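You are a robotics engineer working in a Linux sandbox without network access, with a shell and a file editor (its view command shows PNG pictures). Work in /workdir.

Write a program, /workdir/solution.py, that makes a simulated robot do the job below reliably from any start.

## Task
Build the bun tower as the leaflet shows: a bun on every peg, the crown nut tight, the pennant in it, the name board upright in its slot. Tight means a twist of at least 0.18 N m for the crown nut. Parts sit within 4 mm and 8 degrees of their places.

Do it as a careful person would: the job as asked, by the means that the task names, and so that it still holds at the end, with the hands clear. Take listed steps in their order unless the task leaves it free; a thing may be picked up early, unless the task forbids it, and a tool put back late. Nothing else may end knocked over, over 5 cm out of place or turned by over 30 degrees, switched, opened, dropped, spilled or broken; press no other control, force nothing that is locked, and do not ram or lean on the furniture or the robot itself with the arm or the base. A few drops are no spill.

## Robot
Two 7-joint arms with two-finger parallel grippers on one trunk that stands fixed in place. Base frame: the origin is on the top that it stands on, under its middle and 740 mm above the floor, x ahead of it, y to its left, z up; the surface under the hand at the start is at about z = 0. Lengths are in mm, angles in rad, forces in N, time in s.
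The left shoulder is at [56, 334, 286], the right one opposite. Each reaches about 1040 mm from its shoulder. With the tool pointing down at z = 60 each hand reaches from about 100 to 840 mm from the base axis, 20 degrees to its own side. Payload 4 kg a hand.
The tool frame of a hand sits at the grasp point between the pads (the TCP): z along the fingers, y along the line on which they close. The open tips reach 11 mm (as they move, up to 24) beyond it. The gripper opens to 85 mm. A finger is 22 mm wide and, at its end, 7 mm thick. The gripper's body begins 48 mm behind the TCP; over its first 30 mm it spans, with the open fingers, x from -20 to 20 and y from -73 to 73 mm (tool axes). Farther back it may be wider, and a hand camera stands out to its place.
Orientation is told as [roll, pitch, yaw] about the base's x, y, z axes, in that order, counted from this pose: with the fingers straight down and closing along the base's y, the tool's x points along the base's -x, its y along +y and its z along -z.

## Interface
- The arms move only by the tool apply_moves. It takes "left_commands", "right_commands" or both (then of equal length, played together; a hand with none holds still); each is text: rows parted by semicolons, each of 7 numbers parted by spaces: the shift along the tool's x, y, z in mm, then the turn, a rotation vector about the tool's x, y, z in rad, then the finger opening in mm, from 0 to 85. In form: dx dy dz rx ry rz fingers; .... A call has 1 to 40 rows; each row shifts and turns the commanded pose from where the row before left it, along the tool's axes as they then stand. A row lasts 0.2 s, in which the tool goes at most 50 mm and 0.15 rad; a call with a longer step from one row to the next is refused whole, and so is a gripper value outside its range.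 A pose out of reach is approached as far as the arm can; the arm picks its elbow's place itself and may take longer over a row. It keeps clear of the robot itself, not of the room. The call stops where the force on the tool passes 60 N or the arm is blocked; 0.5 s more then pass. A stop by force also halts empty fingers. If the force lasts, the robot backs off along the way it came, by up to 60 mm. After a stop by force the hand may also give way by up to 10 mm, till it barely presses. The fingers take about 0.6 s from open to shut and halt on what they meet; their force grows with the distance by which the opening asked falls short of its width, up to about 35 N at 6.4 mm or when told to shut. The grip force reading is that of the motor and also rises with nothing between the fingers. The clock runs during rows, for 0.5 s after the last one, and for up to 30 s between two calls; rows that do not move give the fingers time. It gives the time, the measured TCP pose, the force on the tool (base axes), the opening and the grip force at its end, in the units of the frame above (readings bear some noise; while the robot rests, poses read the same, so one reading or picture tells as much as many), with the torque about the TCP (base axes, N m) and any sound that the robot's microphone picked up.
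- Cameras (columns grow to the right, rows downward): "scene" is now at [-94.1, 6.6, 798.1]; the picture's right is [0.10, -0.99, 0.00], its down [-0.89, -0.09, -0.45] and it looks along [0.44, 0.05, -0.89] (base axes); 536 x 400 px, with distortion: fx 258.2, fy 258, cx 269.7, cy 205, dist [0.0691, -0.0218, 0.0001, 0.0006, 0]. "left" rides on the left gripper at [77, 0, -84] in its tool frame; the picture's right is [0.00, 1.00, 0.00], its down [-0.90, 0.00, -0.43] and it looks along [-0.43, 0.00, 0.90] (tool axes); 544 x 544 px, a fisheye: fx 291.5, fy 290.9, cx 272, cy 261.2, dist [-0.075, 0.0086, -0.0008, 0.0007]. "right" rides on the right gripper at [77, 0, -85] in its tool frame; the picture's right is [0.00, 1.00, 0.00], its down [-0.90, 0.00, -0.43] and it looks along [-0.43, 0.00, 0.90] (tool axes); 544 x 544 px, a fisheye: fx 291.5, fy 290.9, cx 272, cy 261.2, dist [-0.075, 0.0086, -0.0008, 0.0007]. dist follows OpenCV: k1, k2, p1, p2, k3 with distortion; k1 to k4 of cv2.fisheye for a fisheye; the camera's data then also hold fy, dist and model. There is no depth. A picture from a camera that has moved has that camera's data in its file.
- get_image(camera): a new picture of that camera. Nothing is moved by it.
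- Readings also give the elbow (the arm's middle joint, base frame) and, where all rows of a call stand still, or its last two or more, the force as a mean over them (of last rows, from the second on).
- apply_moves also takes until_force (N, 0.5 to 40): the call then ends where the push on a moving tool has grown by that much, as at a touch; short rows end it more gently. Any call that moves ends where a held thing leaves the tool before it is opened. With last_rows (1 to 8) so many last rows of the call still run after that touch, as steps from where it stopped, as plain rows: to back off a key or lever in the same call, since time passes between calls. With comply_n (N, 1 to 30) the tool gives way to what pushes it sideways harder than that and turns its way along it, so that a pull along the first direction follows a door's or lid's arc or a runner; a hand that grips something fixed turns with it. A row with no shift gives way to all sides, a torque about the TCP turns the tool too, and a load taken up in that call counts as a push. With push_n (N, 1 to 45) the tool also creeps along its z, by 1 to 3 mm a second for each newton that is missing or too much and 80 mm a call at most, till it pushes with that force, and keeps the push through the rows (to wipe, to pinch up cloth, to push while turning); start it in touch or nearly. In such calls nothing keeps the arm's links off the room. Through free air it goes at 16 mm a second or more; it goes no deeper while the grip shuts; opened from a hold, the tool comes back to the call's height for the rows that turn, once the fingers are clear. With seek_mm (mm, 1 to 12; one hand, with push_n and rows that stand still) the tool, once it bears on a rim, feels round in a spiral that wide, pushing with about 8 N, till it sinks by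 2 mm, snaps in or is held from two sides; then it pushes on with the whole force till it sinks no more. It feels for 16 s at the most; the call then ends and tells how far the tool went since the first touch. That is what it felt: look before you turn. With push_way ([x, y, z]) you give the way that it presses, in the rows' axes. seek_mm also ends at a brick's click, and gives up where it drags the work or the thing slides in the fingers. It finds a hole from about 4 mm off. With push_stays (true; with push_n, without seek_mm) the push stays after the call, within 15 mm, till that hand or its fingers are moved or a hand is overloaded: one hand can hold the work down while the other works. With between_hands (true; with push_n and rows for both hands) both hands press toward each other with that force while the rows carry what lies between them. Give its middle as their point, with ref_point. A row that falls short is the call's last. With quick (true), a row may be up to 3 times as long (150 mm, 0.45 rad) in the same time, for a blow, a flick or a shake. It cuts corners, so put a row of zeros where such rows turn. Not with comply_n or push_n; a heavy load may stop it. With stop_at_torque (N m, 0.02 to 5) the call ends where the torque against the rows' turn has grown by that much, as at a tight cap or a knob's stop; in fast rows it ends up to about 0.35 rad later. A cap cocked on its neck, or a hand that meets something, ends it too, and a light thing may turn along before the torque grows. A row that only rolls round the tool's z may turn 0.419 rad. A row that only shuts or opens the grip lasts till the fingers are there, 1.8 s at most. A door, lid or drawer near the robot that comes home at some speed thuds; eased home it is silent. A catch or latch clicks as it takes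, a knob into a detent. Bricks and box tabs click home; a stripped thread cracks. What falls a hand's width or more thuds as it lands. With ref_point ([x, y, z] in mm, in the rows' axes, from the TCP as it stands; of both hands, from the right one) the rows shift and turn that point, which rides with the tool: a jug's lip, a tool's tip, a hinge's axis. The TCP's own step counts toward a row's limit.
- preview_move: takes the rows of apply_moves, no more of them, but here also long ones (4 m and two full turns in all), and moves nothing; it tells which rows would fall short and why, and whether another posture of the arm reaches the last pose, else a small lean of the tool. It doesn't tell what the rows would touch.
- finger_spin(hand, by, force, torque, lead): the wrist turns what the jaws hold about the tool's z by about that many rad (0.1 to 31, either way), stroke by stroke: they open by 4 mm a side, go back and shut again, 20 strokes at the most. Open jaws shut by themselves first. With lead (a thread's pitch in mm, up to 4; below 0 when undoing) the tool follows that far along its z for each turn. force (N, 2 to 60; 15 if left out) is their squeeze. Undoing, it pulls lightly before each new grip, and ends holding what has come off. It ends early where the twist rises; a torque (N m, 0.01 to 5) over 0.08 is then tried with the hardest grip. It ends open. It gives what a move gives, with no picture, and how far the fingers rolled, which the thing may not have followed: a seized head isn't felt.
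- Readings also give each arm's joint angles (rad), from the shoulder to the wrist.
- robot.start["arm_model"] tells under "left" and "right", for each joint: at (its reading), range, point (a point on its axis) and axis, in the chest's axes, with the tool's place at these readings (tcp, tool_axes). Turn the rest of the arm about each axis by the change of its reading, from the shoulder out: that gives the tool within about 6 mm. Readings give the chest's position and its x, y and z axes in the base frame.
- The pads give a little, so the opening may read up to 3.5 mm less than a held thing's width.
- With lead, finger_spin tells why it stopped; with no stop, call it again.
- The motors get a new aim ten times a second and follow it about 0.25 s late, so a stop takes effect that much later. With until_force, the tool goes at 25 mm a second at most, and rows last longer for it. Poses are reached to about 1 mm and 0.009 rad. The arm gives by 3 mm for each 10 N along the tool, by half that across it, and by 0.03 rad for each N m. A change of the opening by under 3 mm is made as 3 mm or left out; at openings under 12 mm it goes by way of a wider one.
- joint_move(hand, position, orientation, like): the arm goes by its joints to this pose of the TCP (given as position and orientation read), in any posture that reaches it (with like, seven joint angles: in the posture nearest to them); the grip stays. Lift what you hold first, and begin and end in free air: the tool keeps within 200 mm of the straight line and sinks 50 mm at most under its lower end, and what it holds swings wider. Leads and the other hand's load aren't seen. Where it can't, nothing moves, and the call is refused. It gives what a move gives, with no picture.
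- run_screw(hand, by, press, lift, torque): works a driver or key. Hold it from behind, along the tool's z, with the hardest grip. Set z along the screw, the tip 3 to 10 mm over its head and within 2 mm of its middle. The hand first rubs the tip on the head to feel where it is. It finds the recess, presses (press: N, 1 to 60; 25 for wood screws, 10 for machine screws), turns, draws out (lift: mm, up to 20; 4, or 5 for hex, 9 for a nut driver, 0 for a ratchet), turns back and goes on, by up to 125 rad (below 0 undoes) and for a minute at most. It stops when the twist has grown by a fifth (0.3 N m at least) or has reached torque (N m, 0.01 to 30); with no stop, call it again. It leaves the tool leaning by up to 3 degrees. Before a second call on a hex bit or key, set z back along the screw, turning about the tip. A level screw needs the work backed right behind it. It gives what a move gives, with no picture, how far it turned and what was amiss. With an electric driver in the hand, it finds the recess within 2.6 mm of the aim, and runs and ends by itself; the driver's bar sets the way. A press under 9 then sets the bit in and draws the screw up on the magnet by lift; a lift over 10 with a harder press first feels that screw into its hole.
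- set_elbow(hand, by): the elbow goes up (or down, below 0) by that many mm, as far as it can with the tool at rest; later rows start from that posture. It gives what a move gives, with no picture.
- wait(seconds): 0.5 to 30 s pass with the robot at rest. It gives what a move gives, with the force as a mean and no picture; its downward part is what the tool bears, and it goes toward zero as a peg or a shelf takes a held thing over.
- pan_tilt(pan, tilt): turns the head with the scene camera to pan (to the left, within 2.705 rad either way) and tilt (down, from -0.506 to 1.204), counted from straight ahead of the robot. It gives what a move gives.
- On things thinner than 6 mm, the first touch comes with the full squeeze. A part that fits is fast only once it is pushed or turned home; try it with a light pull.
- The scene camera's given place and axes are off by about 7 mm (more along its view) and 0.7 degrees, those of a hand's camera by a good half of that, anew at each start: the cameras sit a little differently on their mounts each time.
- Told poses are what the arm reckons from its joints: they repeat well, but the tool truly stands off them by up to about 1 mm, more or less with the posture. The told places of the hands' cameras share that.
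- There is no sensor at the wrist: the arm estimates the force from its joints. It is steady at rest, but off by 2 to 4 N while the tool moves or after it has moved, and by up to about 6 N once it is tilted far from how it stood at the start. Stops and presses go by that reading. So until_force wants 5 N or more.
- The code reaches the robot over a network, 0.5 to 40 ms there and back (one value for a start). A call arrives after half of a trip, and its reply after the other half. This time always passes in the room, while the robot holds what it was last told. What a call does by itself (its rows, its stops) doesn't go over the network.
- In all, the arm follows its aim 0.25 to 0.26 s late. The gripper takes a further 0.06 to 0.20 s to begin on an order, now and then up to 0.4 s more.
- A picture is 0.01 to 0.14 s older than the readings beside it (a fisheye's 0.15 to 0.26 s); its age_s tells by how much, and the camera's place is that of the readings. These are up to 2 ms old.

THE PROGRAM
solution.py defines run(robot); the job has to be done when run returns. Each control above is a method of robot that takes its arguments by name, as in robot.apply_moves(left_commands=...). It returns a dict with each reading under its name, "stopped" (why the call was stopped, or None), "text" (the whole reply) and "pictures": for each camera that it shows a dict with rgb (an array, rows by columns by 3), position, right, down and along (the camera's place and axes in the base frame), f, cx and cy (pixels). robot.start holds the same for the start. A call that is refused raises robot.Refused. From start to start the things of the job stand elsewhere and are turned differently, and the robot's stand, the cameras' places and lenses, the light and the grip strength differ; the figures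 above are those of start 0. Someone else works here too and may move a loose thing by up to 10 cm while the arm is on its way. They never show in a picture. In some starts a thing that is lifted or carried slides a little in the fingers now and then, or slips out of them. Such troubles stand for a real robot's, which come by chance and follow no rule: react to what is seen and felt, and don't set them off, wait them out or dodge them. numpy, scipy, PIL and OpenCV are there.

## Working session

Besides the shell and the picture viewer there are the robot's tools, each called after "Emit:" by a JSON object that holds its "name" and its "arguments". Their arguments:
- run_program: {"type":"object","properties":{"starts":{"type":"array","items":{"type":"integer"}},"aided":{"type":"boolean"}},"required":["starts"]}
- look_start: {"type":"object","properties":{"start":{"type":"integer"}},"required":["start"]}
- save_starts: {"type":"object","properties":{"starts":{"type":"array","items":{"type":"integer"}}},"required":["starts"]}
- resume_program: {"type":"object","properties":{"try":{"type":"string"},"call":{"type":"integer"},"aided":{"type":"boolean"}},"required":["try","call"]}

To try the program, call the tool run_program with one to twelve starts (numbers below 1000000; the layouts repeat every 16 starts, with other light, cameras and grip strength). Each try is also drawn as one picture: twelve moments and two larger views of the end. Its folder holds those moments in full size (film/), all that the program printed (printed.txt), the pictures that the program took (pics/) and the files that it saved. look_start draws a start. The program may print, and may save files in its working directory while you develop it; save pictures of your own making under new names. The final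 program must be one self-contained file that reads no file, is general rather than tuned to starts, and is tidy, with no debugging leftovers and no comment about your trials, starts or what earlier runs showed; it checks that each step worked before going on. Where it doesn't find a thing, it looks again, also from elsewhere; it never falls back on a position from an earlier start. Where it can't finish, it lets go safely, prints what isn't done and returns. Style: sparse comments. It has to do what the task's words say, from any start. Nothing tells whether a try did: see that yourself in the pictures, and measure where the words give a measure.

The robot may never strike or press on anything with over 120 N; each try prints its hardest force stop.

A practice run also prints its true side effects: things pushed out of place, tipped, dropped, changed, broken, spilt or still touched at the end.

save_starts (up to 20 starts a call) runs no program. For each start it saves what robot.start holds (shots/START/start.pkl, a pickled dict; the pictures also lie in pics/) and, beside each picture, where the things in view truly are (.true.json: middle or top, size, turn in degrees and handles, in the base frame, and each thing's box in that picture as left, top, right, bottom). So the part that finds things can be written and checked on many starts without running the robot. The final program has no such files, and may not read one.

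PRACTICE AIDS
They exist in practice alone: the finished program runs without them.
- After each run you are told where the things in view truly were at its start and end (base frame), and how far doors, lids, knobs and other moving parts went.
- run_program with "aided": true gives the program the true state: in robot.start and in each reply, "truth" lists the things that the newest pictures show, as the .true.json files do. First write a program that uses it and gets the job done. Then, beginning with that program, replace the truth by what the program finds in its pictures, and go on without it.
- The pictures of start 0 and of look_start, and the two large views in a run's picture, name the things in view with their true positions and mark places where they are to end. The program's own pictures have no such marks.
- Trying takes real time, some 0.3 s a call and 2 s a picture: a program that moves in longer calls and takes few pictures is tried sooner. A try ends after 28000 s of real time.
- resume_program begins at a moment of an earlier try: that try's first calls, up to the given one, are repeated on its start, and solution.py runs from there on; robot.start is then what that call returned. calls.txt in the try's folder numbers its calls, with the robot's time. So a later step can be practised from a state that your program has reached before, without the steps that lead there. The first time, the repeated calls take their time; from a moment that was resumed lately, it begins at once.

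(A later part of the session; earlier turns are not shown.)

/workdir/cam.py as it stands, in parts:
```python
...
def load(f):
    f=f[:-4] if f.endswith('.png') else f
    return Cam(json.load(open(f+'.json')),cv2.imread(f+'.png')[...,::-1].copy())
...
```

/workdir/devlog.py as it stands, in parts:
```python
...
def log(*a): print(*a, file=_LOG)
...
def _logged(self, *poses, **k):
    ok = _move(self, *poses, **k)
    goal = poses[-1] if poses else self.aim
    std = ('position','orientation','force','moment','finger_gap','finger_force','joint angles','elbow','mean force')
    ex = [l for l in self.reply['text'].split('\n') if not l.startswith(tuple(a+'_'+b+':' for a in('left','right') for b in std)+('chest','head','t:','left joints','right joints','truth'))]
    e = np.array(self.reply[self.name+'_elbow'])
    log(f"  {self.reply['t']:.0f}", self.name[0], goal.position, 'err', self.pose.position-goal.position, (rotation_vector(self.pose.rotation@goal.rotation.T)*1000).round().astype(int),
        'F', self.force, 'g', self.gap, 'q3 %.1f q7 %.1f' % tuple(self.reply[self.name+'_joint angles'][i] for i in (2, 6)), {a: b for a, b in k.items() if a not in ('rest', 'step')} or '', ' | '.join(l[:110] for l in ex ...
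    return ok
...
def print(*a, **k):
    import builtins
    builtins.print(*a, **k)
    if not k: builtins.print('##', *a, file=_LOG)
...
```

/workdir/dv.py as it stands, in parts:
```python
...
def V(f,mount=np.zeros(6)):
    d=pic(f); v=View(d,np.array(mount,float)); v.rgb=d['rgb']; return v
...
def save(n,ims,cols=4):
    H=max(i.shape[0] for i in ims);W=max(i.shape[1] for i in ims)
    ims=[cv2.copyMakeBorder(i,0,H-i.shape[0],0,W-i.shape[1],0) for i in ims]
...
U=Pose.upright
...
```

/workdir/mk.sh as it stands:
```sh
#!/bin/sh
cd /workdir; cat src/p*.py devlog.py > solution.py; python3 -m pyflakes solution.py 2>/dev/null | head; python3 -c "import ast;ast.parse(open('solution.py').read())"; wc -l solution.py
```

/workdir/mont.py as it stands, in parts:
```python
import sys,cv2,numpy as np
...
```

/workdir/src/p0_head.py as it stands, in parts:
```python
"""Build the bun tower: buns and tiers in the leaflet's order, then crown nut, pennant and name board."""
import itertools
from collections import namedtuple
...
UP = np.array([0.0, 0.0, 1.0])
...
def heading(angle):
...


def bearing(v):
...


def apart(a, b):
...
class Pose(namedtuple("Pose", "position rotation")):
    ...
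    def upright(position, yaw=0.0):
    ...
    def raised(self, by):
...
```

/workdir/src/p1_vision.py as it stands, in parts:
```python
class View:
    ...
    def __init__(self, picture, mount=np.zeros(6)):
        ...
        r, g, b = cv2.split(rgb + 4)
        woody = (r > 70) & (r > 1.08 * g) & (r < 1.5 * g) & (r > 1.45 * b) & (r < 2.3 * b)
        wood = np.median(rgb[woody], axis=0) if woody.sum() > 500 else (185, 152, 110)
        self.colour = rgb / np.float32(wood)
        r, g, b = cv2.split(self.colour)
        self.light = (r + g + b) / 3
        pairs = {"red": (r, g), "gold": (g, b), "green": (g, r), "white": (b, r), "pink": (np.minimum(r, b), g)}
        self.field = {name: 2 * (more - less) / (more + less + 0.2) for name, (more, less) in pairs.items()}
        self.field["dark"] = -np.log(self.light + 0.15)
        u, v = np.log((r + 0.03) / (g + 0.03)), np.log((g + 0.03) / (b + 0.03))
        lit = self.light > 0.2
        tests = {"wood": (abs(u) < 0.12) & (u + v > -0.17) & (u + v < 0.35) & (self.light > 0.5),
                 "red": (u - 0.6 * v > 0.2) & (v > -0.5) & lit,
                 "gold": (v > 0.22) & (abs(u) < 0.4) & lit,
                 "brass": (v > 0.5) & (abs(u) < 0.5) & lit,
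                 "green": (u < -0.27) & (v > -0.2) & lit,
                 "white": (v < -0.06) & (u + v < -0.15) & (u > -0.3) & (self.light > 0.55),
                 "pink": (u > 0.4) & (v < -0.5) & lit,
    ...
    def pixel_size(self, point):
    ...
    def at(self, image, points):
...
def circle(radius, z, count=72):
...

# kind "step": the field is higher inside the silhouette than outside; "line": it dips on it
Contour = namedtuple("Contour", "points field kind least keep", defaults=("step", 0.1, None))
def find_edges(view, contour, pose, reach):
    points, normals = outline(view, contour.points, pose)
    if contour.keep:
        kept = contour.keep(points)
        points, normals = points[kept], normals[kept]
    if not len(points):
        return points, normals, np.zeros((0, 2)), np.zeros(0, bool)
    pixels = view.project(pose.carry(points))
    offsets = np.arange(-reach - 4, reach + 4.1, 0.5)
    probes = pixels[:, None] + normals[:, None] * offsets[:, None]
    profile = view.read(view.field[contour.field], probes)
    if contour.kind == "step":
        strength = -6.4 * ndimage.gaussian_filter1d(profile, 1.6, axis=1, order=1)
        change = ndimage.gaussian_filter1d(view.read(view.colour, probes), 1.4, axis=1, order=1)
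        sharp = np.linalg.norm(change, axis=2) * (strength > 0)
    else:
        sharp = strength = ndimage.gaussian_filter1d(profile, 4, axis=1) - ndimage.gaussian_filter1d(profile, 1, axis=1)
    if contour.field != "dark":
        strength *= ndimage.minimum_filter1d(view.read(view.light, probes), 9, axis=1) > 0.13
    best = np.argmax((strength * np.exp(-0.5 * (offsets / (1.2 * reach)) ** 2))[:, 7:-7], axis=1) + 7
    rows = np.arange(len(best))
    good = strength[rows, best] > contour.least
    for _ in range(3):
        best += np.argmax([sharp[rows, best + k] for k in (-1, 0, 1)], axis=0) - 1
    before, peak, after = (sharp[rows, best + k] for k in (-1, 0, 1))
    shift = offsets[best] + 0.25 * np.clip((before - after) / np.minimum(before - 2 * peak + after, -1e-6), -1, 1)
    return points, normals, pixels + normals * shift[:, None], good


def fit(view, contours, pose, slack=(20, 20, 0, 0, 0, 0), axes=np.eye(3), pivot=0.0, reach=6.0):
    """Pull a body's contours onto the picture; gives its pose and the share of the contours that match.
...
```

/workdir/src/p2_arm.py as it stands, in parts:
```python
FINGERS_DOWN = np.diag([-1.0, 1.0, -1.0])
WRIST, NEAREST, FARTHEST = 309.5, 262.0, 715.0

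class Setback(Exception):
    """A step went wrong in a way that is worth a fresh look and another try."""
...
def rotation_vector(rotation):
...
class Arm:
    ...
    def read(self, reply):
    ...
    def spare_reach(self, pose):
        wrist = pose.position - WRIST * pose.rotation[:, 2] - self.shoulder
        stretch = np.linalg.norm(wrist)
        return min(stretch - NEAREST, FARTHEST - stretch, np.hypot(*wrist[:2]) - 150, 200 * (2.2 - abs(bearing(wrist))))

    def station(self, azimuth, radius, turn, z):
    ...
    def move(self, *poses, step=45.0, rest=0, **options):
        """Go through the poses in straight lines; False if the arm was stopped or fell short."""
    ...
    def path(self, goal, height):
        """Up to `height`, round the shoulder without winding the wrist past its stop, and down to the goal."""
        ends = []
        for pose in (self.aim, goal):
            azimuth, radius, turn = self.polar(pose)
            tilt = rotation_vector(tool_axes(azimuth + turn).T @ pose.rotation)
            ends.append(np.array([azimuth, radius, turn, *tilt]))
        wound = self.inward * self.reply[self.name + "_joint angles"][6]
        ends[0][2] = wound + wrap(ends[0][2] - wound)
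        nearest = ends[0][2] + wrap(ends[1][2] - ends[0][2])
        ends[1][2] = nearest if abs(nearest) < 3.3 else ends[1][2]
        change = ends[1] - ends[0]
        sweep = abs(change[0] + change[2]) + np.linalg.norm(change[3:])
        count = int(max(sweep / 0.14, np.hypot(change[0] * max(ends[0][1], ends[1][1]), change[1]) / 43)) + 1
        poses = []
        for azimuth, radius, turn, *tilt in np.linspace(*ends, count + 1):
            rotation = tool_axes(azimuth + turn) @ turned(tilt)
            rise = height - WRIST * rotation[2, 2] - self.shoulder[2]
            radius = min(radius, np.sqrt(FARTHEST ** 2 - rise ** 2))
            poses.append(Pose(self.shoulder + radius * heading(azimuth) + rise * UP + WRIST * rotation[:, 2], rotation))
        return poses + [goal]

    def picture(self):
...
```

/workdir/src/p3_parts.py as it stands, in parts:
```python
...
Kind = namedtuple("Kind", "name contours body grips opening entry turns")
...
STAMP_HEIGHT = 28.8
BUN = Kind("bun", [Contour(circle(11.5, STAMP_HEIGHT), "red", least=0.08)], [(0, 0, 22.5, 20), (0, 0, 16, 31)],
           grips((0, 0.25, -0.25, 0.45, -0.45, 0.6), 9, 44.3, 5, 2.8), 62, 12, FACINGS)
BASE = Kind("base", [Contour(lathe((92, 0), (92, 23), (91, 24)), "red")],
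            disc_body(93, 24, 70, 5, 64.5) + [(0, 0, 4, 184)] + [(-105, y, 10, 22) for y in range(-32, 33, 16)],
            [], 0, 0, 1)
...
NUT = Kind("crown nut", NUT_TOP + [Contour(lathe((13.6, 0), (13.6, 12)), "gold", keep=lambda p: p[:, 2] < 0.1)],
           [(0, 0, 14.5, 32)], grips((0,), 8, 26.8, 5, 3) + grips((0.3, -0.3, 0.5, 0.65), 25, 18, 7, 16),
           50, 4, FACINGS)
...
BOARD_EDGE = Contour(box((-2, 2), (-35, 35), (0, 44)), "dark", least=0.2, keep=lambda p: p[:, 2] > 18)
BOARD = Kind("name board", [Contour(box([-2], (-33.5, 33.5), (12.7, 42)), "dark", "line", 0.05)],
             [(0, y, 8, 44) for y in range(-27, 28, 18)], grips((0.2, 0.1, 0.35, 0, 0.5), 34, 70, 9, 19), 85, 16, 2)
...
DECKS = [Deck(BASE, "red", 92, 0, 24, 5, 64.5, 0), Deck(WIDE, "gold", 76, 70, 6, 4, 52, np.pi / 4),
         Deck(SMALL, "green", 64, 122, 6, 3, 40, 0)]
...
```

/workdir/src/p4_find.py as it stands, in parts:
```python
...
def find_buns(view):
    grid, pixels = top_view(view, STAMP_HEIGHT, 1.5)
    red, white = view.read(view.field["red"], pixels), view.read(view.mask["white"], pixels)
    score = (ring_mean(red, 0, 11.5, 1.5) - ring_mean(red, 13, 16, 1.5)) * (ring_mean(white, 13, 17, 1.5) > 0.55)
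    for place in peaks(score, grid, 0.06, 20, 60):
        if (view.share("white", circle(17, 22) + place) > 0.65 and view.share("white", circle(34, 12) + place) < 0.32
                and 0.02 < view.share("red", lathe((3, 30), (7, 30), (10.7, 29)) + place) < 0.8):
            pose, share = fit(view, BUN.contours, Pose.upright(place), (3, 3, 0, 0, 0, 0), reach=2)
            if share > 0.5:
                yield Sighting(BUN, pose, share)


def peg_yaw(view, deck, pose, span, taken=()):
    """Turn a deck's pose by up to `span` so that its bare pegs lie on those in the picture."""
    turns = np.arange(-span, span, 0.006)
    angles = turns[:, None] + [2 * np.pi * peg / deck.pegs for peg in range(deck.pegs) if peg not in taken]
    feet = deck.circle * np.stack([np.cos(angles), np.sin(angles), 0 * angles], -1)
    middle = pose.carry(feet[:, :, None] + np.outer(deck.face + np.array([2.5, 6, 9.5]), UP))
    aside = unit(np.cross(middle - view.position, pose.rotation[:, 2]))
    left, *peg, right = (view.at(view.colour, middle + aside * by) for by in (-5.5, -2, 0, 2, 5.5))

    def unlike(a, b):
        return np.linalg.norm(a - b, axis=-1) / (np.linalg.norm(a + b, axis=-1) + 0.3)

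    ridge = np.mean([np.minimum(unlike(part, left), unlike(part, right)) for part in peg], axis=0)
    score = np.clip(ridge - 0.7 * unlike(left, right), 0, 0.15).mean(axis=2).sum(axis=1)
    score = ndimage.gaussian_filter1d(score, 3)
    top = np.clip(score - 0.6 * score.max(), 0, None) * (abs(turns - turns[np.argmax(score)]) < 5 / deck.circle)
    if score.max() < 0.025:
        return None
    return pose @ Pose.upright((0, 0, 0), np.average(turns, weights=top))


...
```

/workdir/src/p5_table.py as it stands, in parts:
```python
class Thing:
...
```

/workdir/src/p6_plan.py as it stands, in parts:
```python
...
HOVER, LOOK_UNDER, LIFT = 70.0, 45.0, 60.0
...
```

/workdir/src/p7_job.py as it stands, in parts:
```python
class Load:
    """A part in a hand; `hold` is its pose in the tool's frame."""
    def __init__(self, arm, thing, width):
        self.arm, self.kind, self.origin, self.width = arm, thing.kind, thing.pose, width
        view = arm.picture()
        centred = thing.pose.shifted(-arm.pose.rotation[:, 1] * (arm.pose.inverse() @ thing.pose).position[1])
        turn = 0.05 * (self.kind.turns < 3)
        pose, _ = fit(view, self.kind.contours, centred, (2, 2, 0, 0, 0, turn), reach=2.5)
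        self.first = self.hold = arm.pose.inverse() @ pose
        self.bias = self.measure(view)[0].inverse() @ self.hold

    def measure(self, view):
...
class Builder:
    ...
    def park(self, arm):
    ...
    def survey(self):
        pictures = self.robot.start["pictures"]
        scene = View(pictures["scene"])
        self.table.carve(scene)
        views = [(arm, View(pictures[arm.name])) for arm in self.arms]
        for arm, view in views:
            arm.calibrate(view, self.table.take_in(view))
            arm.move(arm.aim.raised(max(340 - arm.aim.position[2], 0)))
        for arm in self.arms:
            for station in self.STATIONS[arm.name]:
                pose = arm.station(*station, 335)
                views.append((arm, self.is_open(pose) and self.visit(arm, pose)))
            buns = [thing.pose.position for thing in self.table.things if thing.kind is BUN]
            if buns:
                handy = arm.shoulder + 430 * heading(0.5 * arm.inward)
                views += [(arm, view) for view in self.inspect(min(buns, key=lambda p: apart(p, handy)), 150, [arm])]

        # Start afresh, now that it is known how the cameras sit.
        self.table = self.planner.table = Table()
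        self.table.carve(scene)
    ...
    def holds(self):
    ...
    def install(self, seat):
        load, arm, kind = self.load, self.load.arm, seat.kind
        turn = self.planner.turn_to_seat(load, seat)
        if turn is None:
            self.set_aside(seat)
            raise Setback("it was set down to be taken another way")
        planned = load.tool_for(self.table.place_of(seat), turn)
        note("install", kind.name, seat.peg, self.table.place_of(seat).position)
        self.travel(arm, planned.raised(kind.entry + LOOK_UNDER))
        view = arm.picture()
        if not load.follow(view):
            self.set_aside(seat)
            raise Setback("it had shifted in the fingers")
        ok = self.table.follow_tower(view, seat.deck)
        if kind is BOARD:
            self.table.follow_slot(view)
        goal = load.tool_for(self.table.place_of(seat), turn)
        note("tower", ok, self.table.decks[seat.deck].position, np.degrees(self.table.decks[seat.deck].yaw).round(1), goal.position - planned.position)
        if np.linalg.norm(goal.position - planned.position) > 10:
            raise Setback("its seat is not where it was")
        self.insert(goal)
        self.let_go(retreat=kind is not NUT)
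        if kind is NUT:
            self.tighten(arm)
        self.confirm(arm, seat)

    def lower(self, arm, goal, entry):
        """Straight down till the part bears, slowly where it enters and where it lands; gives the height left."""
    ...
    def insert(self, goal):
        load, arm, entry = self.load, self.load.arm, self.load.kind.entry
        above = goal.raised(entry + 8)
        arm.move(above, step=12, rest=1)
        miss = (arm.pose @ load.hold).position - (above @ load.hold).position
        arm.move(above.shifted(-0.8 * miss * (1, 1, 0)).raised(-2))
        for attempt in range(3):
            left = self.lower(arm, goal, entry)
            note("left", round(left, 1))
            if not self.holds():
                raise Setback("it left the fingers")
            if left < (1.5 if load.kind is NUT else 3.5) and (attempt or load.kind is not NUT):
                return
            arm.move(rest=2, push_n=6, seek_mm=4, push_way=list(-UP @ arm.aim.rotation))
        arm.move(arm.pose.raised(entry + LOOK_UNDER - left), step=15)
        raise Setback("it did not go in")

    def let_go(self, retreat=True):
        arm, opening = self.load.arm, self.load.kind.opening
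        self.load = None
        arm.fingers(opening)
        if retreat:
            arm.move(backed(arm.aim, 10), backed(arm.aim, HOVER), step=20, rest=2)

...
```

```bash
cd /workdir && grep -n -v "^  [0-9]" runs/015_start9/log.txt | cut -c1-150 | grep -v look | head -32
```

```text
33:take bun [ 303.7 -105.9    0. ] right 0.25 0.79 2.3
39:install bun 0 [ 448.  -299.3   24. ]
41:in hand [-0.2 -0.3  0.1] [1.  2.4 0. ] 0.73
42:tower True [ 383.4 -291.2    0. ] -4.4 [-0.3  3.2  0. ]
46:left 0.0
50:confirm [-0.5  0.2  0. ] 0.77 [-3.9]
51:take bun [434.3 -60.3   0. ] left 0 -0.79 1.0
58:install bun 1 [ 407.2 -231.8   24. ]
60:in hand [-0.  -0.2  0.4] [ 0.5 -1.6  0.2] 0.61
61:tower True [ 384.5 -292.2    0. ] -4.4 [ 1.9 -0.8  0. ]
65:left 9.3
68:left 0.2
72:confirm [-1.3  0.8  0. ] 1.0 [-4.8]
73:take bun [ 174.  -164.6    0. ] left 0 -1.57 1.1
79:install bun 2 [ 335.3 -249.8   24. ]
81:in hand [-0.1  1.2  4.4] [149.7   1.1  -0.4] 0.85
82:tower True [ 385.  -291.2    0. ] -3.4 [ 1.8 -0.7 -4.3]
86:left 7.0
89:left 4.1
92:left 3.5
95:## bun: it did not go in
97:install bun 2 [ 335.2 -250.3   24. ]
99:in hand [0.2 1.3 1.8] [123.3   2.1  -0.4] 1.0
100:tower True [ 372.8 -289.     0. ] -1.4 [-14.5  -0.   -1.9]
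101:## bun: its seat is not where it was
103:install bun 2 [ 321.6 -249.8   24. ]
105:in hand [0.3 0.1 0.2] [ 2.4  2.  -0.6] 1.0
106:tower True [ 372.6 -289.     0. ] -1.3 [-0.3 -0.1 -0. ]
110:left 6.0
113:left 5.8
116:left 5.9
119:## bun: it did not go in
```

```bash
cd /workdir && sed -n '44,49p;176,188p' runs/015_start0/log.txt | cut -c1-330; echo; sed -n '73,116p' runs/015_start9/log.txt | cut -c1-300 | grep -v "look"; ls runs/015_start9/pics/*png | tail -22 | tr '\n' ' ' | sed 's/runs.015_start9.pics.//g'
```

```text
  131 l [459.   -6.4  70.3] err [-1.1  0.1 -0.5] [-3  0  2] F [-0.5 -0.8  0.9] g 45.2 q3 -0.8 q7 -0.5  
  132 l [459.9  -6.4  68.3] err [-0.1 -0.1  0.4] [-3  0  2] F [0.  0.4 0. ] g 45.2 q3 -0.8 q7 -0.5  
  134 l [459.9  -6.4  46.3] err [-1.5  0.4 10.5] [-3  0  2] F [-1.5  0.3  1. ] g 45.2 q3 -0.8 q7 -0.5 {'until_force': 6} stopped in row 8 (left hand): the force on the tool changed by as much as was asked; the commanded pose now li
left 6.5
  136 l [458.2  -5.4  49.8] err [0. 0. 0.] [0 0 0] F [-0.3 -0.4  1.1] g 45.2 q3 -0.7 q7 -0.5 {'push_n': 6, 'seek_mm': 4, 'push_way': [np.float64(1.0842021724855044e-19), np.float64(-0.0019999986666669333), np.float64(0.9999980000006667)]} the left tool went since the first touch: [-0.2, 0.5, -7.2] | stopped in row 2 (left hand):
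  138 l [458.2  -5.4  45.8] err [0.  0.1 4. ] [0 0 2] F [-0.1 -0.2  0.8] g 45.2 q3 -0.7 q7 -0.5 {'until_force': 6} stopped in row 2 (left hand): the force on the tool changed by as much as was asked; the commanded pose now li
  306 r [399.   -7.5 242.3] err [-2.4  0.9  1. ] [ 0 -4  7] F [ 0.8 -2.   0.4] g 20.5 q3 0.1 q7 0.1  
  307 r [400.8  -8.1 240.3] err [-2.8  0.5  1. ] [ 0 -4  7] F [ 0.2 -2.9  0. ] g 20.5 q3 0.1 q7 0.1  
  314 r [400.8  -8.1 117.3] err [-1.7  1.5  3.1] [-1 -3  7] F [-1.7 -1.2  3.1] g 20.5 q3 0.1 q7 0.1 {'until_force': 6} 
left 0.1
  316 r [399.1  -6.6 120.4] err [-0.1  0.   0. ] [0 0 0] F [-1.7 -1.1 -0.7] g 47.5 q3 0.1 q7 0.1  
  317 r [420.4  15.  183.5] err [ 0.3 -0.3 -2.8] [0 0 0] F [-1.3 -4.1 -0.3] g 47.5 q3 0.1 q7 0.1  
  look r [ 5.6  3.1  3.4 -8.1  2.4  0.7]  7
confirm [-0.3  0.6  0. ] 0.94 [-31.4  22. ]
take bun [535.6 236.5   0. ] left 0 0.0 1.6
  319 r [ 161.6 -696.2  360. ] err [253.7 705.2 -56.2] [-113  448 1057] F [ 0.  -2.5 -0.4] g 47.5 q3 0.1 q7 0.0  right hand out of reach, approached as far as the arm can: row 3 (row 3: joint 6 at its end (1 is at the shoul
## bun: the right arm stopped on its way
take bun [535.6 236.5   0. ] left 0 0.0 1.6
  320 r [ 161.6 -696.2  360. ] err [254.  705.5 -52.9] [-110  437 1059] F [ 1.2 -1.7  0. ] g 47.5 q3 0.1 q7 0.0  right hand out of reach, approached as far as the arm can: row 1 (row 1: joint 6 at its end (1 is at the shoul

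take bun [ 174.  -164.6    0. ] left 0 -1.57 1.1
  174 l [ 174.  -164.6   95.7] err [-0.2  0.9 -0.5] [-2  2  2] F [ 0.6 -0.5  0.1] g 62.0 q3 0.1 q7 0.3  
  178 l [ 174.4 -164.    25.7] err [-0.2 -0.1 -0.9] [-2  2  3] F [ 0.8 -0.3  0.8] g 62.0 q3 0.1 q7 0.3 {'until_force': 9} 
  180 l [ 174.4 -164.    25.7] err [-0.2 -0.2 -0.6] [-4  2  2] F [ 0.7 -0.3  0.9] g 45.2 q3 0.1 q7 0.3  
  181 l [ 174.4 -164.    85.7] err [ 0.  -0.3 -0.3] [-4  2  3] F [ 0.4 -1.4 -1.8] g 45.2 q3 0.1 q7 0.3  
install bun 2 [ 335.3 -249.8   24. ]
  185 l [ 334.3 -250.3  106.1] err [-0.  -0.1 -0.4] [-5 -2  5] F [-0.7  0.3  0. ] g 45.2 q3 -0.3 q7 1.9  
in hand [-0.1  1.2  4.4] [149.7   1.1  -0.4] 0.85
tower True [ 385.  -291.2    0. ] -3.4 [ 1.8 -0.7 -4.3]
  186 l [ 336.1 -251.    64.8] err [-0.4  0.5 -0.3] [-3 -2  5] F [ 1.3 -0.7  0.6] g 45.2 q3 -0.4 q7 2.0  
  187 l [ 336.4 -251.3   62.8] err [-0.5  0.4 -0.4] [-1 -4  5] F [ 0.3 -1.2 -0.1] g 45.2 q3 -0.4 q7 2.0  
  189 l [ 336.4 -251.3   40.8] err [ 2.3  0.3 11. ] [ -2 -13   8] F [ 3.4 -0.5  1.8] g 45.2 q3 -0.4 q7 2.0 {'until_force': 6} stopped in row 8 (left hand): the force on the tool changed by as much as was asked; the commanded pose now li
left 7.0
  206 l [ 335.4 -246.6   48.9] err [0. 0. 0.] [0 0 0] F [ 2.9 -6.   3.5] g 45.2 q3 -0.4 q7 2.0 {'push_n': 6, 'seek_mm': 4, 'push_way': [np.float64(-0.1405332607038616), np.float64(0.0), np.float64(0.9900759580132932)]} the left tool went since the first touch: [-3.5, 4.3, -3.0]
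  208 l [ 335.4 -246.6   40.9] err [ 0.  -0.1  8. ] [ 2 -1  1] F [-0.9 -1.1 -0.7] g 45.2 q3 -0.4 q7 2.0 {'until_force': 6} stopped in row 4 (left hand): the force on the tool changed by as much as was asked; the commanded pose now li
left 4.1
  222 l [ 330.  -254.3   48.4] err [0. 0. 0.] [0 0 0] F [ 2.8 -5.8  2.7] g 45.2 q3 -0.4 q7 2.0 {'push_n': 6, 'seek_mm': 4, 'push_way': [np.float64(-0.1385528290415083), np.float64(0.006932428694214485), np.float64(0.9903307805965612)]} the left tool went since the first touch: [-5.4, -7.5, -0.3]
  223 l [ 330.  -254.3   40.4] err [0.1 0.  7.9] [2 0 0] F [-2.3 -0.7 -0.2] g 45.2 q3 -0.4 q7 2.0 {'until_force': 6} stopped in row 4 (left hand): the force on the tool changed by as much as was asked; the commanded pose now li
left 3.5
  240 l [ 325.1 -250.1   48.2] err [0. 0. 0.] [0 0 0] F [-5.6 -5.5  5.9] g 44.8 q3 -0.4 q7 2.0 {'push_n': 6, 'seek_mm': 4, 'push_way': [np.float64(-0.13062563953108342), np.float64(0.009914152400327572), np.float64(0.9913821926377729)]} the left tool went since the first touch: [-5.0, 4.2, -0.3]
  242 l [ 325.1 -250.1  101.7] err [ 4.5  3.5 -4.4] [ 7 -2 -1] F [-0.1 -0.1 -0.4] g 44.8 q3 -0.4 q7 2.0  
## bun: it did not go in
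  243 l [ 329.6 -246.6   97.3] err [ 0.   0.  -0.3] [0 0 0] F [-0.1 -0.6 -0.3] g 44.8 q3 -0.4 q7 2.0  
install bun 2 [ 335.2 -250.3   24. ]
  250 l [ 334.1 -249.8  101.8] err [ 0.2  0.1 -0.4] [1 2 0] F [-1.1 -1.7 -1.3] g 44.8 q3 0.3 q7 -1.3  
in hand [0.2 1.3 1.8] [123.3   2.1  -0.4] 1.0
tower True [ 372.8 -289.     0. ] -1.4 [-14.5  -0.   -1.9]
## bun: its seat is not where it was
  251 l [ 334.1 -249.8  101.8] err [ 0.2  0.  -0.2] [1 2 0] F [-1.1 -1.7 -1.3] g 44.8 q3 0.3 q7 -1.3  
install bun 2 [ 321.6 -249.8   24. ]
  254 l [ 319.6 -249.9   99.9] err [-0.2 -0.2 -0.3] [-2 -4 -3] F [ 1.2 -1.9 -2.4] g 44.8 q3 0.4 q7 -1.5  
in hand [0.3 0.1 0.2] [ 2.4  2.  -0.6] 1.0
tower True [ 372.6 -289.     0. ] -1.3 [-0.3 -0.1 -0. ]
  255 l [ 319.3 -249.9   62.9] err [ 0.3 -0.7 -0.3] [-2 -3  5] F [-0.1 -0.9  0.3] g 44.8 q3 0.4 q7 -1.5  
  256 l [ 319.  -249.4   60.9] err [-0.2 -0.4 -0.2] [-2 -3  3] F [-0.7 -0.2  0.5] g 44.8 q3 0.4 q7 -1.5  
  259 l [ 319.  -249.4   38.9] err [-1.7 -1.5 10. ] [-6  4  1] F [-2.4 -0.6  1. ] g 44.4 q3 0.4 q7 -1.5 {'until_force': 6} stopped in row 10 (left hand): the force on the tool changed by as much as was asked; the commanded pose now l
left 6.0
  276 l [ 312.  -246.8   48.7] err [0. 0. 0.] [0 0 0] F [-2.5 -2.7  7. ] g 44.4 q3 0.4 q7 -1.5 {'push_n': 6, 'seek_mm': 4, 'push_way': [np.float64(-0.2686584437338397), np.float64(-0.003852931750724164), np.float64(0.9632278004332283)]} the left tool went since the first touch: [-5.2, 3.9, -0.1]
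  277 l [ 312.  -246.8   38.7] err [ 0.2  0.3 10. ] [0 0 0] F [-0.6 -4.4 -0.4] g 44.4 q3 0.4 q7 -1.5 {'until_force': 6} stopped in row 3 (left hand): the force on the tool changed by as much as was asked; the commanded pose now li
left 5.8
  294 l [ 307.7 -239.9   48.9] err [0. 0. 0.] [0 0 0] F [-9.1 -3.8  8.1] g 44.0 q3 0.4 q7 -1.5 {'push_n': 6, 'seek_mm': 4, 'push_way': [np.float64(-0.2686584437338397), np.float64(-0.006742593479320824), np.float64(0.9632119071334633)]} the left tool went since the first touch: [-4.7, 6.5, 0.0]
  295 l [ 307.7 -239.9   38.9] err [-0.2  0.1  9.9] [ 0  0 -1] F [-1.7 -1.4  0.5] g 44.0 q3 0.4 q7 -1.5 {'until_force': 6} stopped in row 4 (left hand): the force on the tool changed by as much as was asked; the commanded pose now li
left 5.9
048_right.png 051_right.png 056_right.png 063_right.png 067_left.png 070_left.png 074_left.png 083_left.png 085_left.png 089_left.png 092_left.png 108_left.png 112_left.png 127_left.png 130_left.png 145_left.png 159_left.png 162_left.png 175_left.png 178_left.png 192_left.png 195_left.png 
```

```bash
cd /workdir && grep -n "get_image" runs/015_start9/calls.txt | sed -n '22,30p' | cut -c1-80; python3 mont.py v/a.png 1.0 4 1 $(for k in 083 085 089 092 108 112 127 130; do echo runs/015_start9/pics/${k}_left.png@92,60,452,420; done)
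```

```text
63:63 170.4 s get_image
65:65 174.0 s get_image
68:68 179.6 s get_image
71:71 184.9 s get_image
83:83 250.0 s get_image
86:86 253.8 s get_image
98:98 316.5 s get_image
101:101 320.3 s get_image
113:113 380.8 s get_image
```

View /workdir/v/a.png

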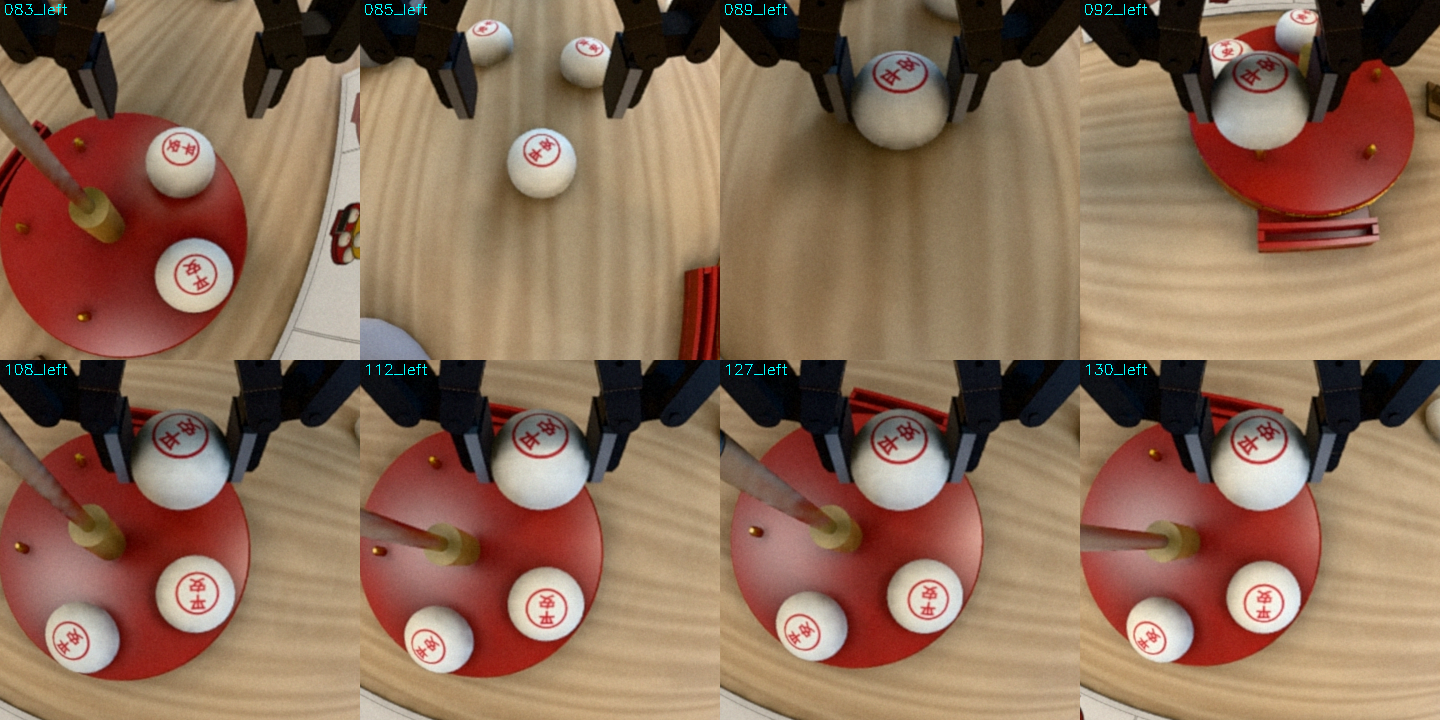

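```bash
cd /workdir && cat > t16.py <<'E'
from dv import *
M=np.array([1,.6,-17,2.4,-3.2,2.8])
ims=[]
for k in ('070','074','089','092','108'):
    v=V(f'runs/015_start9/pics/{k}_left',M)
    ims.append(cv2.resize(v.rgb[::-1,::-1][100:222,210:332],None,fx=3.2,fy=3.2,interpolation=cv2.INTER_CUBIC))
    f=v.field['red'][::-1,::-1][100:222,210:332]
    ims.append(cv2.cvtColor(cv2.resize(np.uint8(np.clip(f*200+100,0,255)),None,fx=3.2,fy=3.2,interpolation=cv2.INTER_CUBIC),cv2.COLOR_GRAY2RGB))
save('v/a.png',ims[2::2]+ims[3::2],4)
E
python3 t16.py; grep look runs/015_start9/log.txt | cut -c1-60 | sed -n '3,22p'
```

```text
  look l [  1.    0.9 -17.1   3.5  -3.5   3.7]  12
  look l [  0.5   1.7 -16.4   5.6  -2.7   4.6]  12
  look l [  0.4   0.8 -16.4   4.   -2.6   5. ]  12
  look l [  0.4   0.4 -16.4   3.1  -2.6   4.8]  12
  look r [-0.3 -0.5  4.3  2.4 -3.  10.1] nam(381.4,-463.6) b
  look r [ 0.9 -0.7  4.7  6.8 -2.2 10.3] bas(379.6,-294.2) c
  look r [ 1.  -0.8  4.6  6.4 -2.4 10.4] pen(350.2,-525.7) b
  look r [ 1.3 -0.4  4.5  7.5 -3.1 10.5] nam(376.9,-461.5) w
  look r [ 1.1 -0.2  5.   8.  -2.6 10.6] pen(352.3,-523.9) w
  look r [ 1.  -1.3  5.   5.9 -2.1 10.7]  12
  look r [ 0.2 -1.5  5.3  5.6 -0.9 10.7] bas(383.7,-294.8) 1
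  look r [ 0.  -1.6  5.4  5.7 -0.6  9.7]  12
  look r [ 0.1 -1.6  5.5  5.6 -0.6 10. ]  12
  look r [ 0.1 -1.6  5.5  5.6 -0.6 10. ]  11
  look l [  0.3   0.4 -16.    3.1  -2.1   4.9]  11
  look l [  0.3   0.4 -16.    3.1  -2.1   4.9]  10
  look l [  0.4   0.4 -16.    3.   -2.2   4.7]  10
```

View /workdir/v/a.png

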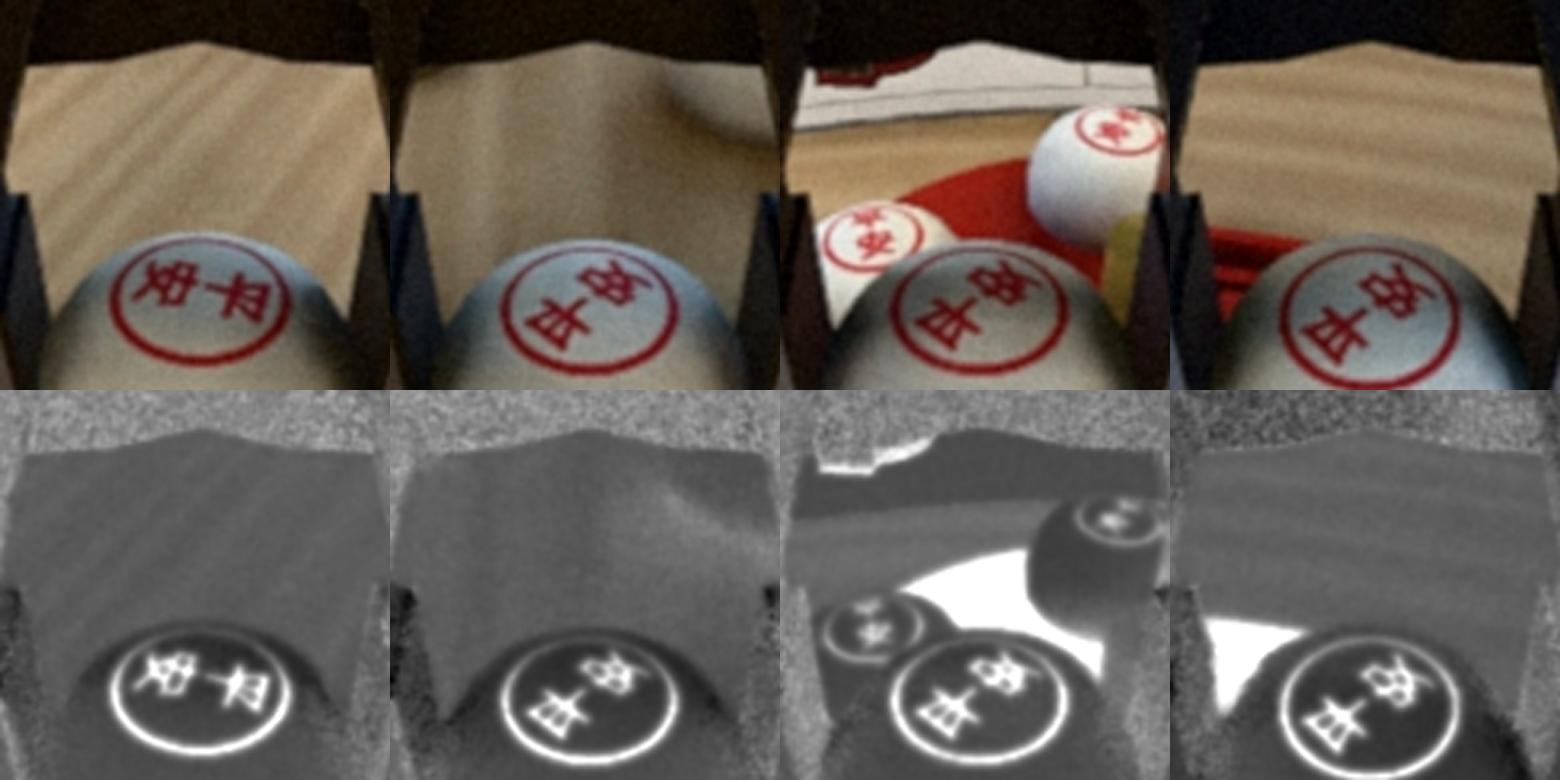

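```bash
cd /workdir && python3 - <<'E'
import pickle
s=pickle.load(open('shots/0/start.pkl','rb'))
m=s['arm_model']['right']
print([j['range'] for j in (m['joints'] if 'joints' in m else m) if isinstance(j,dict)])
s=open('src/p1_vision.py').read()
s=s.replace('''# kind "step": the field is higher inside the silhouette than outside; "line": it dips on it''','''# kind "step": the field is higher inside the silhouette than outside; "line": it peaks on it''')
s=s.replace('''        sharp = strength = ndimage.gaussian_filter1d(profile, 4, axis=1) - ndimage.gaussian_filter1d(profile, 1, axis=1)
    if contour.field != "dark":
''','''        sharp = ndimage.gaussian_filter1d(profile, 1.2, axis=1)
        strength = sharp - np.maximum(np.roll(sharp, 5, axis=1), np.roll(sharp, -5, axis=1))
    if contour.kind == "step" and contour.field != "dark":
''')
s=s.replace('''        self.field["dark"] = -np.log(self.light + 0.15)
''','''        self.field["light"] = np.log(self.light + 0.15)
        self.field["dark"] = -self.field["light"]
''')
open('src/p1_vision.py','w').write(s)
s=open('src/p3_parts.py').read()
s=s.replace('''BUN = Kind("bun", [Contour(circle(11.5, STAMP_HEIGHT), "red", least=0.08)], [(0, 0, 22.5, 20), (0, 0, 16, 31)],''','''STAMP = Contour(circle(11.5, STAMP_HEIGHT), "red", least=0.08)
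BUN = Kind("bun", [Contour(circle(10.75, STAMP_HEIGHT), "red", "line", 0.08)], [(0, 0, 22.5, 20), (0, 0, 16, 31)],''')
s=s.replace('''(12.7, 42)), "dark", "line", 0.05)''','''(12.7, 42)), "light", "line", 0.05)''')
open('src/p3_parts.py','w').write(s)
s=open('src/p4_find.py').read()
s=s.replace('''            pose, share = fit(view, BUN.contours, Pose.upright(place), (3, 3, 0, 0, 0, 0), reach=2)
''','''            contours = BUN.contours if view.pixel_size(place) < 0.9 else [STAMP]
            pose, share = fit(view, contours, Pose.upright(place), (3, 3, 0, 0, 0, 0), reach=2)
''')
s=s.replace('''    score = np.clip(ridge - 0.7 * unlike(left, right), 0, 0.15).mean(axis=2).sum(axis=1)
''','''    flanks = [view.at(view.mask[deck.colour], middle + aside * by) for by in (-6, 6)]
    likely = np.minimum(*flanks) * (1 - view.at(view.mask["white"], middle))
    score = (likely * np.clip(ridge - 0.7 * unlike(left, right), 0, 0.15)).mean(axis=2).sum(axis=1)
''')
open('src/p4_find.py','w').write(s)
s=open('src/p2_arm.py').read()
s=s.replace('''WRIST, NEAREST, FARTHEST = 309.5, 262.0, 715.0''','''UPPER_ARM, FOREARM, WRIST, NEAREST, FARTHEST, MOST_BEND = 420.8, 314.3, 309.5, 262.0, 715.0, 1.97''')
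s=s.replace('''        stretch = np.linalg.norm(wrist)
        return min(stretch - NEAREST, FARTHEST - stretch, np.hypot(*wrist[:2]) - 150, 200 * (2.2 - abs(bearing(wrist))))
''','''        stretch, radius, azimuth = np.linalg.norm(wrist), np.hypot(*wrist[:2]), bearing(wrist)
        crook = np.arccos(np.clip((FOREARM ** 2 + stretch ** 2 - UPPER_ARM ** 2) / (2 * FOREARM * stretch), -1, 1))
        slope = np.arctan2(wrist[2], radius) - crook
        bend = np.arccos((np.cos(slope) * heading(azimuth) + np.sin(slope) * UP) @ pose.rotation[:, 2])
        return min(stretch - NEAREST, FARTHEST - stretch, radius - 150, 250 * (MOST_BEND - bend), 200 * (2.2 - abs(azimuth)))
''')
s=s.replace('''            rise = height - WRIST * rotation[2, 2] - self.shoulder[2]
            radius = min(radius, np.sqrt(FARTHEST ** 2 - rise ** 2))
            poses.append(Pose(self.shoulder + radius * heading(azimuth) + rise * UP + WRIST * rotation[:, 2], rotation))
''','''            place = (self.shoulder + radius * heading(azimuth) + WRIST * rotation[:, 2]) * (1, 1, 0) + height * UP
            drawn_in = (Pose(place - by * heading(azimuth), rotation) for by in np.arange(0, radius - 300, 5))
            poses.append(next((pose for pose in drawn_in if self.spare_reach(pose) > -3), Pose(place, rotation)))
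''')
open('src/p2_arm.py','w').write(s)
E
cat > t17.py <<'E'
from dv import *
import re
def note(*a): pass
class A: pass
def tool(v,side):
    p,ax=v.told; off=np.array([77,0,-84.5]); c=np.array([[0,1,0],[-.9028,0,-.4301],[-.4301,0,.9028]]).T
    R=ax@c.T; return Pose(p-R@off,R)
for run,M,tw in (('015_start0',{'left':None,'right':None},U((394.3,-11.6,0),np.radians(5))),('015_start9',{},U((384,-291.5,0),np.radians(-4)))):
    L=open(f'runs/{run}/log.txt').read()
    for a in ('left','right'): M[a]=np.array(re.findall(r'look %s \[([^\]]*)\]'%a[0],L)[-1].split(),float)
    fs=sorted(glob.glob(f'runs/{run}/pics/*t.png'))[16:]
    if run[-1]=='9': fs=fs[:12]
    out=[];out2=[];prev=None
    for f in fs:
        a=f[:-4].split('_')[-1]; v=V(f,M[a]); T=tool(v,a); k=f.split('/')[-1][:5]
        arm=A(); arm.pose=T
        if abs(T.position[2]-25.5)<3:
            v0=v; arm.picture=lambda:v
            s=[s for s in find_buns(v) if apart(s.pose.position,T.position)<8]
            prev=Load(arm,Thing(BUN,U(T.position*(1,1,0))),45); out.append(f'\n ref{k} {prev.hold.position} bias {prev.bias.position}')
        elif prev and apart(T.position,tw.position)<80 and abs(T.position[2]-106)<4:
            prev.arm=arm; seen,share=prev.measure(v); c=(seen@prev.bias); out.append(f'{c.position-prev.hold.position}{rotation_vector(c.rotation@prev.hold.rotation.T)[1]*1000:.0f}/{share:.1f}')
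        if apart(T.position,tw.position)<80 and T.position[2]<130:
            p,sh=fit(v,BASE.contours,tw,(6,6,0,0,0,0),reach=5)
            ys=[peg_yaw(v,DECKS[0],p,.2,[j for j in range(5) if j!=i]) for i in range(5)]
            out2.append(k+':'+','.join(f'{np.degrees(y.yaw):.0f}' if y else '-' for y in ys))
    print(run,' '.join(out)); print(' '.join(out2))
E
python3 t17.py; python3 t12.py 2>&1 | tail -1
```

```text
[]
015_start0 
 ref052_l [-0.9 -0.6 24.6] bias [-0.7  0.7 -1. ] [ 0.1  0.  -0.3]2/0.8 
 ref071_l [-0.6 -0.6 24.1] bias [-1.1  0.  -1.2] [-0.2 -0.   0.1]-4/1.0 
 ref089_r [-0.6  2.1 27.6] bias [-0.2 -0.9 -1.2] [ 0.2  0.  -0. ]6/0.9 [0.2 0.1 0. ]5/0.9 [0.2 0.  0. ]5/0.9 [0.1 0.1 0. ]5/0.9 [ 0.2  0.  -0. ]4/0.9 [ 0.1  0.  -0. ]3/0.9 
 ref127_l [-2.5 -0.6 26.1] bias [-0.7  0.4 -1. ] [ 0.   0.  -0.1]-1/1.0 
 ref143_l [-1.  -0.6 24.6] bias [-0.5  0.9 -1.4] [ 0.2 -0.  -0.1]3/0.9
056_l:4,-,-,5,3 065_l:-,6,6,5,4 075_l:-,4,6,5,4 081_l:-,-,6,5,4 092_r:-,-,6,-,- 096_r:-,-,5,-,5 099_r:-,-,6,-,- 102_r:-,-,5,-,5 105_r:-,-,5,-,5 109_r:-,-,4,-,- 120_r:-,-,-,-,- 131_l:-,-,-,5,6 138_l:-,-,3,5,6 147_l:-,-,-,-5,6 153_l:-,-,-,-5,6
015_start9 
 ref051_r [ 2.2  2.1 27.8] bias [-0.8 -0.9  1.4] [-0.1  0.   0.2]2/0.6
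056_r:-4,-,-,-4,-4 063_r:-,-4,-,-5,-4 074_l:-,-4,-4,-4,-6 083_l:-2,-,-4,-4,-6 092_l:-,-,-4,-3,-3 108_l:-,-,-,-1,-1
NameError: name 'FINDERS' is not defined
```

```bash
cd /workdir && python3 - <<'E'
s=open('src/p7_job.py').read()
a=s.index("        for attempt in range(3):\n            left = self.lower"); b=s.index("    def let_go")
s=s[:a]+'''        left, felt = np.inf, False
        while True:
            before, left = left, self.lower(arm, goal, entry)
            note("left", round(left, 1))
            if not self.holds():
                raise Setback("it left the fingers")
            if left < 3 and load.kind is not NUT or left < 1.5 and felt:
                return
            if before - left < 0.5:
                if felt:
                    break
                arm.move(rest=2, push_n=6, seek_mm=4, push_way=(-UP @ arm.aim.rotation).round(4).tolist())
                felt = True
        load.refusals += 1
        arm.move(arm.aim.raised(entry + LOOK_UNDER - left), step=15)
        raise Setback("it did not go in")

'''+s[b:]
s=s.replace("        view = arm.picture()\n        centred","        self.refusals = 0\n        view = arm.picture()\n        centred")
s=s.replace("        if turn is None:\n","        if turn is None or load.refusals > 1:\n")
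s=s.replace('''        for arm in self.arms:
            self.park(arm)
''','''        for arm in self.arms:
            with contextlib.suppress(Setback):
                self.park(arm)
''')
open('src/p7_job.py','w').write(s)
s=open('src/p0_head.py').read()
s=s.replace("import itertools","import contextlib\nimport itertools")
open('src/p0_head.py','w').write(s)
s=open('devlog.py').read()
s=s.replace("{a: b for a, b in k.items() if a not in ('rest', 'step')} or ''","'SEEK' if 'seek_mm' in k else ''").replace("' | '.join(l[:110] for l in ex)","' | '.join(l.replace('the force on the tool changed by as much as was asked','TOUCH@').split('@')[0][:200] for l in ex)")
s=s.replace("'q3 %.1f q7 %.1f' % tuple(self.reply[self.name+'_joint angles'][i] for i in (2, 6))","'q %.1f %.1f %.1f' % tuple(self.reply[self.name+'_joint angles'][i] for i in (2, 5, 6))")
open('devlog.py','w').write(s)
E
./mk.sh; python3 t15.py
cat > sm.py <<'E'
"""short summary of a run's log: python3 sm.py runs/NNN_start*"""
import sys,re,numpy as np
def nums(s): return np.array(re.findall(r'-?\d+\.?\d*(?:e-?\d+)?',s),float)
for d in sys.argv[1:]:
    out=[];cur=''
    for l in open(d+'/log.txt'):
        if l.startswith('take'):
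            m=re.match(r'take (\w\w\w).*\] (\w)\w+ (\S+) \S+ (\S+)',l); out.append(cur); cur=f'{m[1]}:{m[2]}{m[3] if m[3]!="0" else ""}'
        elif l.startswith('in hand'):
            v=nums(l)
            if np.linalg.norm(v[:3])>1.2 or np.linalg.norm(v[3:6])>30 or v[6]<.5: cur+=f' H({v[0]:.1f},{v[1]:.1f},{v[2]:.1f}|{v[3]:.0f},{v[4]:.0f},{v[5]:.0f}|{v[6]})'
        elif l.startswith('tower False'): cur+=' T?'
        elif l.startswith('left'): cur+=' %.0f'%nums(l)[0] if abs(nums(l)[0])>1.5 else ' .'
        elif 'SEEK' in l: cur+=' S'
        elif l.startswith('spin'): cur+=' sp%.0f'%nums(l)[2]
        elif l.startswith('confirm'):
            v=nums(l)
            if np.linalg.norm(v[:2])>2 or v[3]<.5: cur+=f' C({v[0]},{v[1]}|{v[3]})'
        elif l.startswith('##'): cur+=' <'+l.split(': ')[-1].strip()[:26]+'>'
    print(d.split('/')[-1],' | '.join(out+[cur]))
E
```

```text
1249 solution.py
3 bun:l0.25/1.0 bun:l0/0.9 bun:l0/1.0 bun:l0/0.8 bun:r0.25/1.8 wid:r0.45/1.3 bun:r0/1.1 bun:l0/1.3 bun:l0/1.2 bun:r0.25/1.5 sma:r0/0.9 bun:l0/1.0 bun:l0/1.3 bun:l0/0.7 cro:r0.3/12.5 pen:r0/1.1 nam:l0.35/3.6 0.8
15 bun:r0.25/1.5 bun:r0.45/2.9 bun:r0.25/2.1 bun:r0.25/1.1 bun:r0.45/1.6 wid:r0.45/1.3 bun:r0.25/1.5 bun:r0.45/3.6 bun:r0/1.3 bun:r0.25/2.0 sma:r0/0.8 bun:r0/1.0 bun:r0/1.2 bun:r0.25/2.1 cro:unseen pen:r0/1.1 nam:r0.1/2.8 1.6
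9 bun:r0.25/2.0 bun:l0/1.0 bun:l0/1.1 bun:r0/1.6 bun:r0/0.9 wid:r0.45/1.8 bun:l0.25/1.6 bun:r0.25/1.7 bun:r0/1.1 bun:r0/1.4 sma:r0/0.8 bun:r0/1.5 bun:r0.25/1.4 bun:r0/1.4 cro:r0/1.4 pen:r0/1.0 nam:r0.2/12.4 1.7
6 bun:l0/0.9 bun:l0/1.1 bun:l0/1.3 bun:l0/1.0 bun:l0/0.9 wid:r0.45/1.4 bun:l0/1.2 bun:l0/1.5 bun:r0/1.2 bun:l0/1.1 sma:r0/1.1 bun:l0.25/1.2 bun:r0.25/2.2 bun:l0/1.2 cro:l0/0.7 pen:r0/1.1 nam:l0.2/1.7 0.7
```

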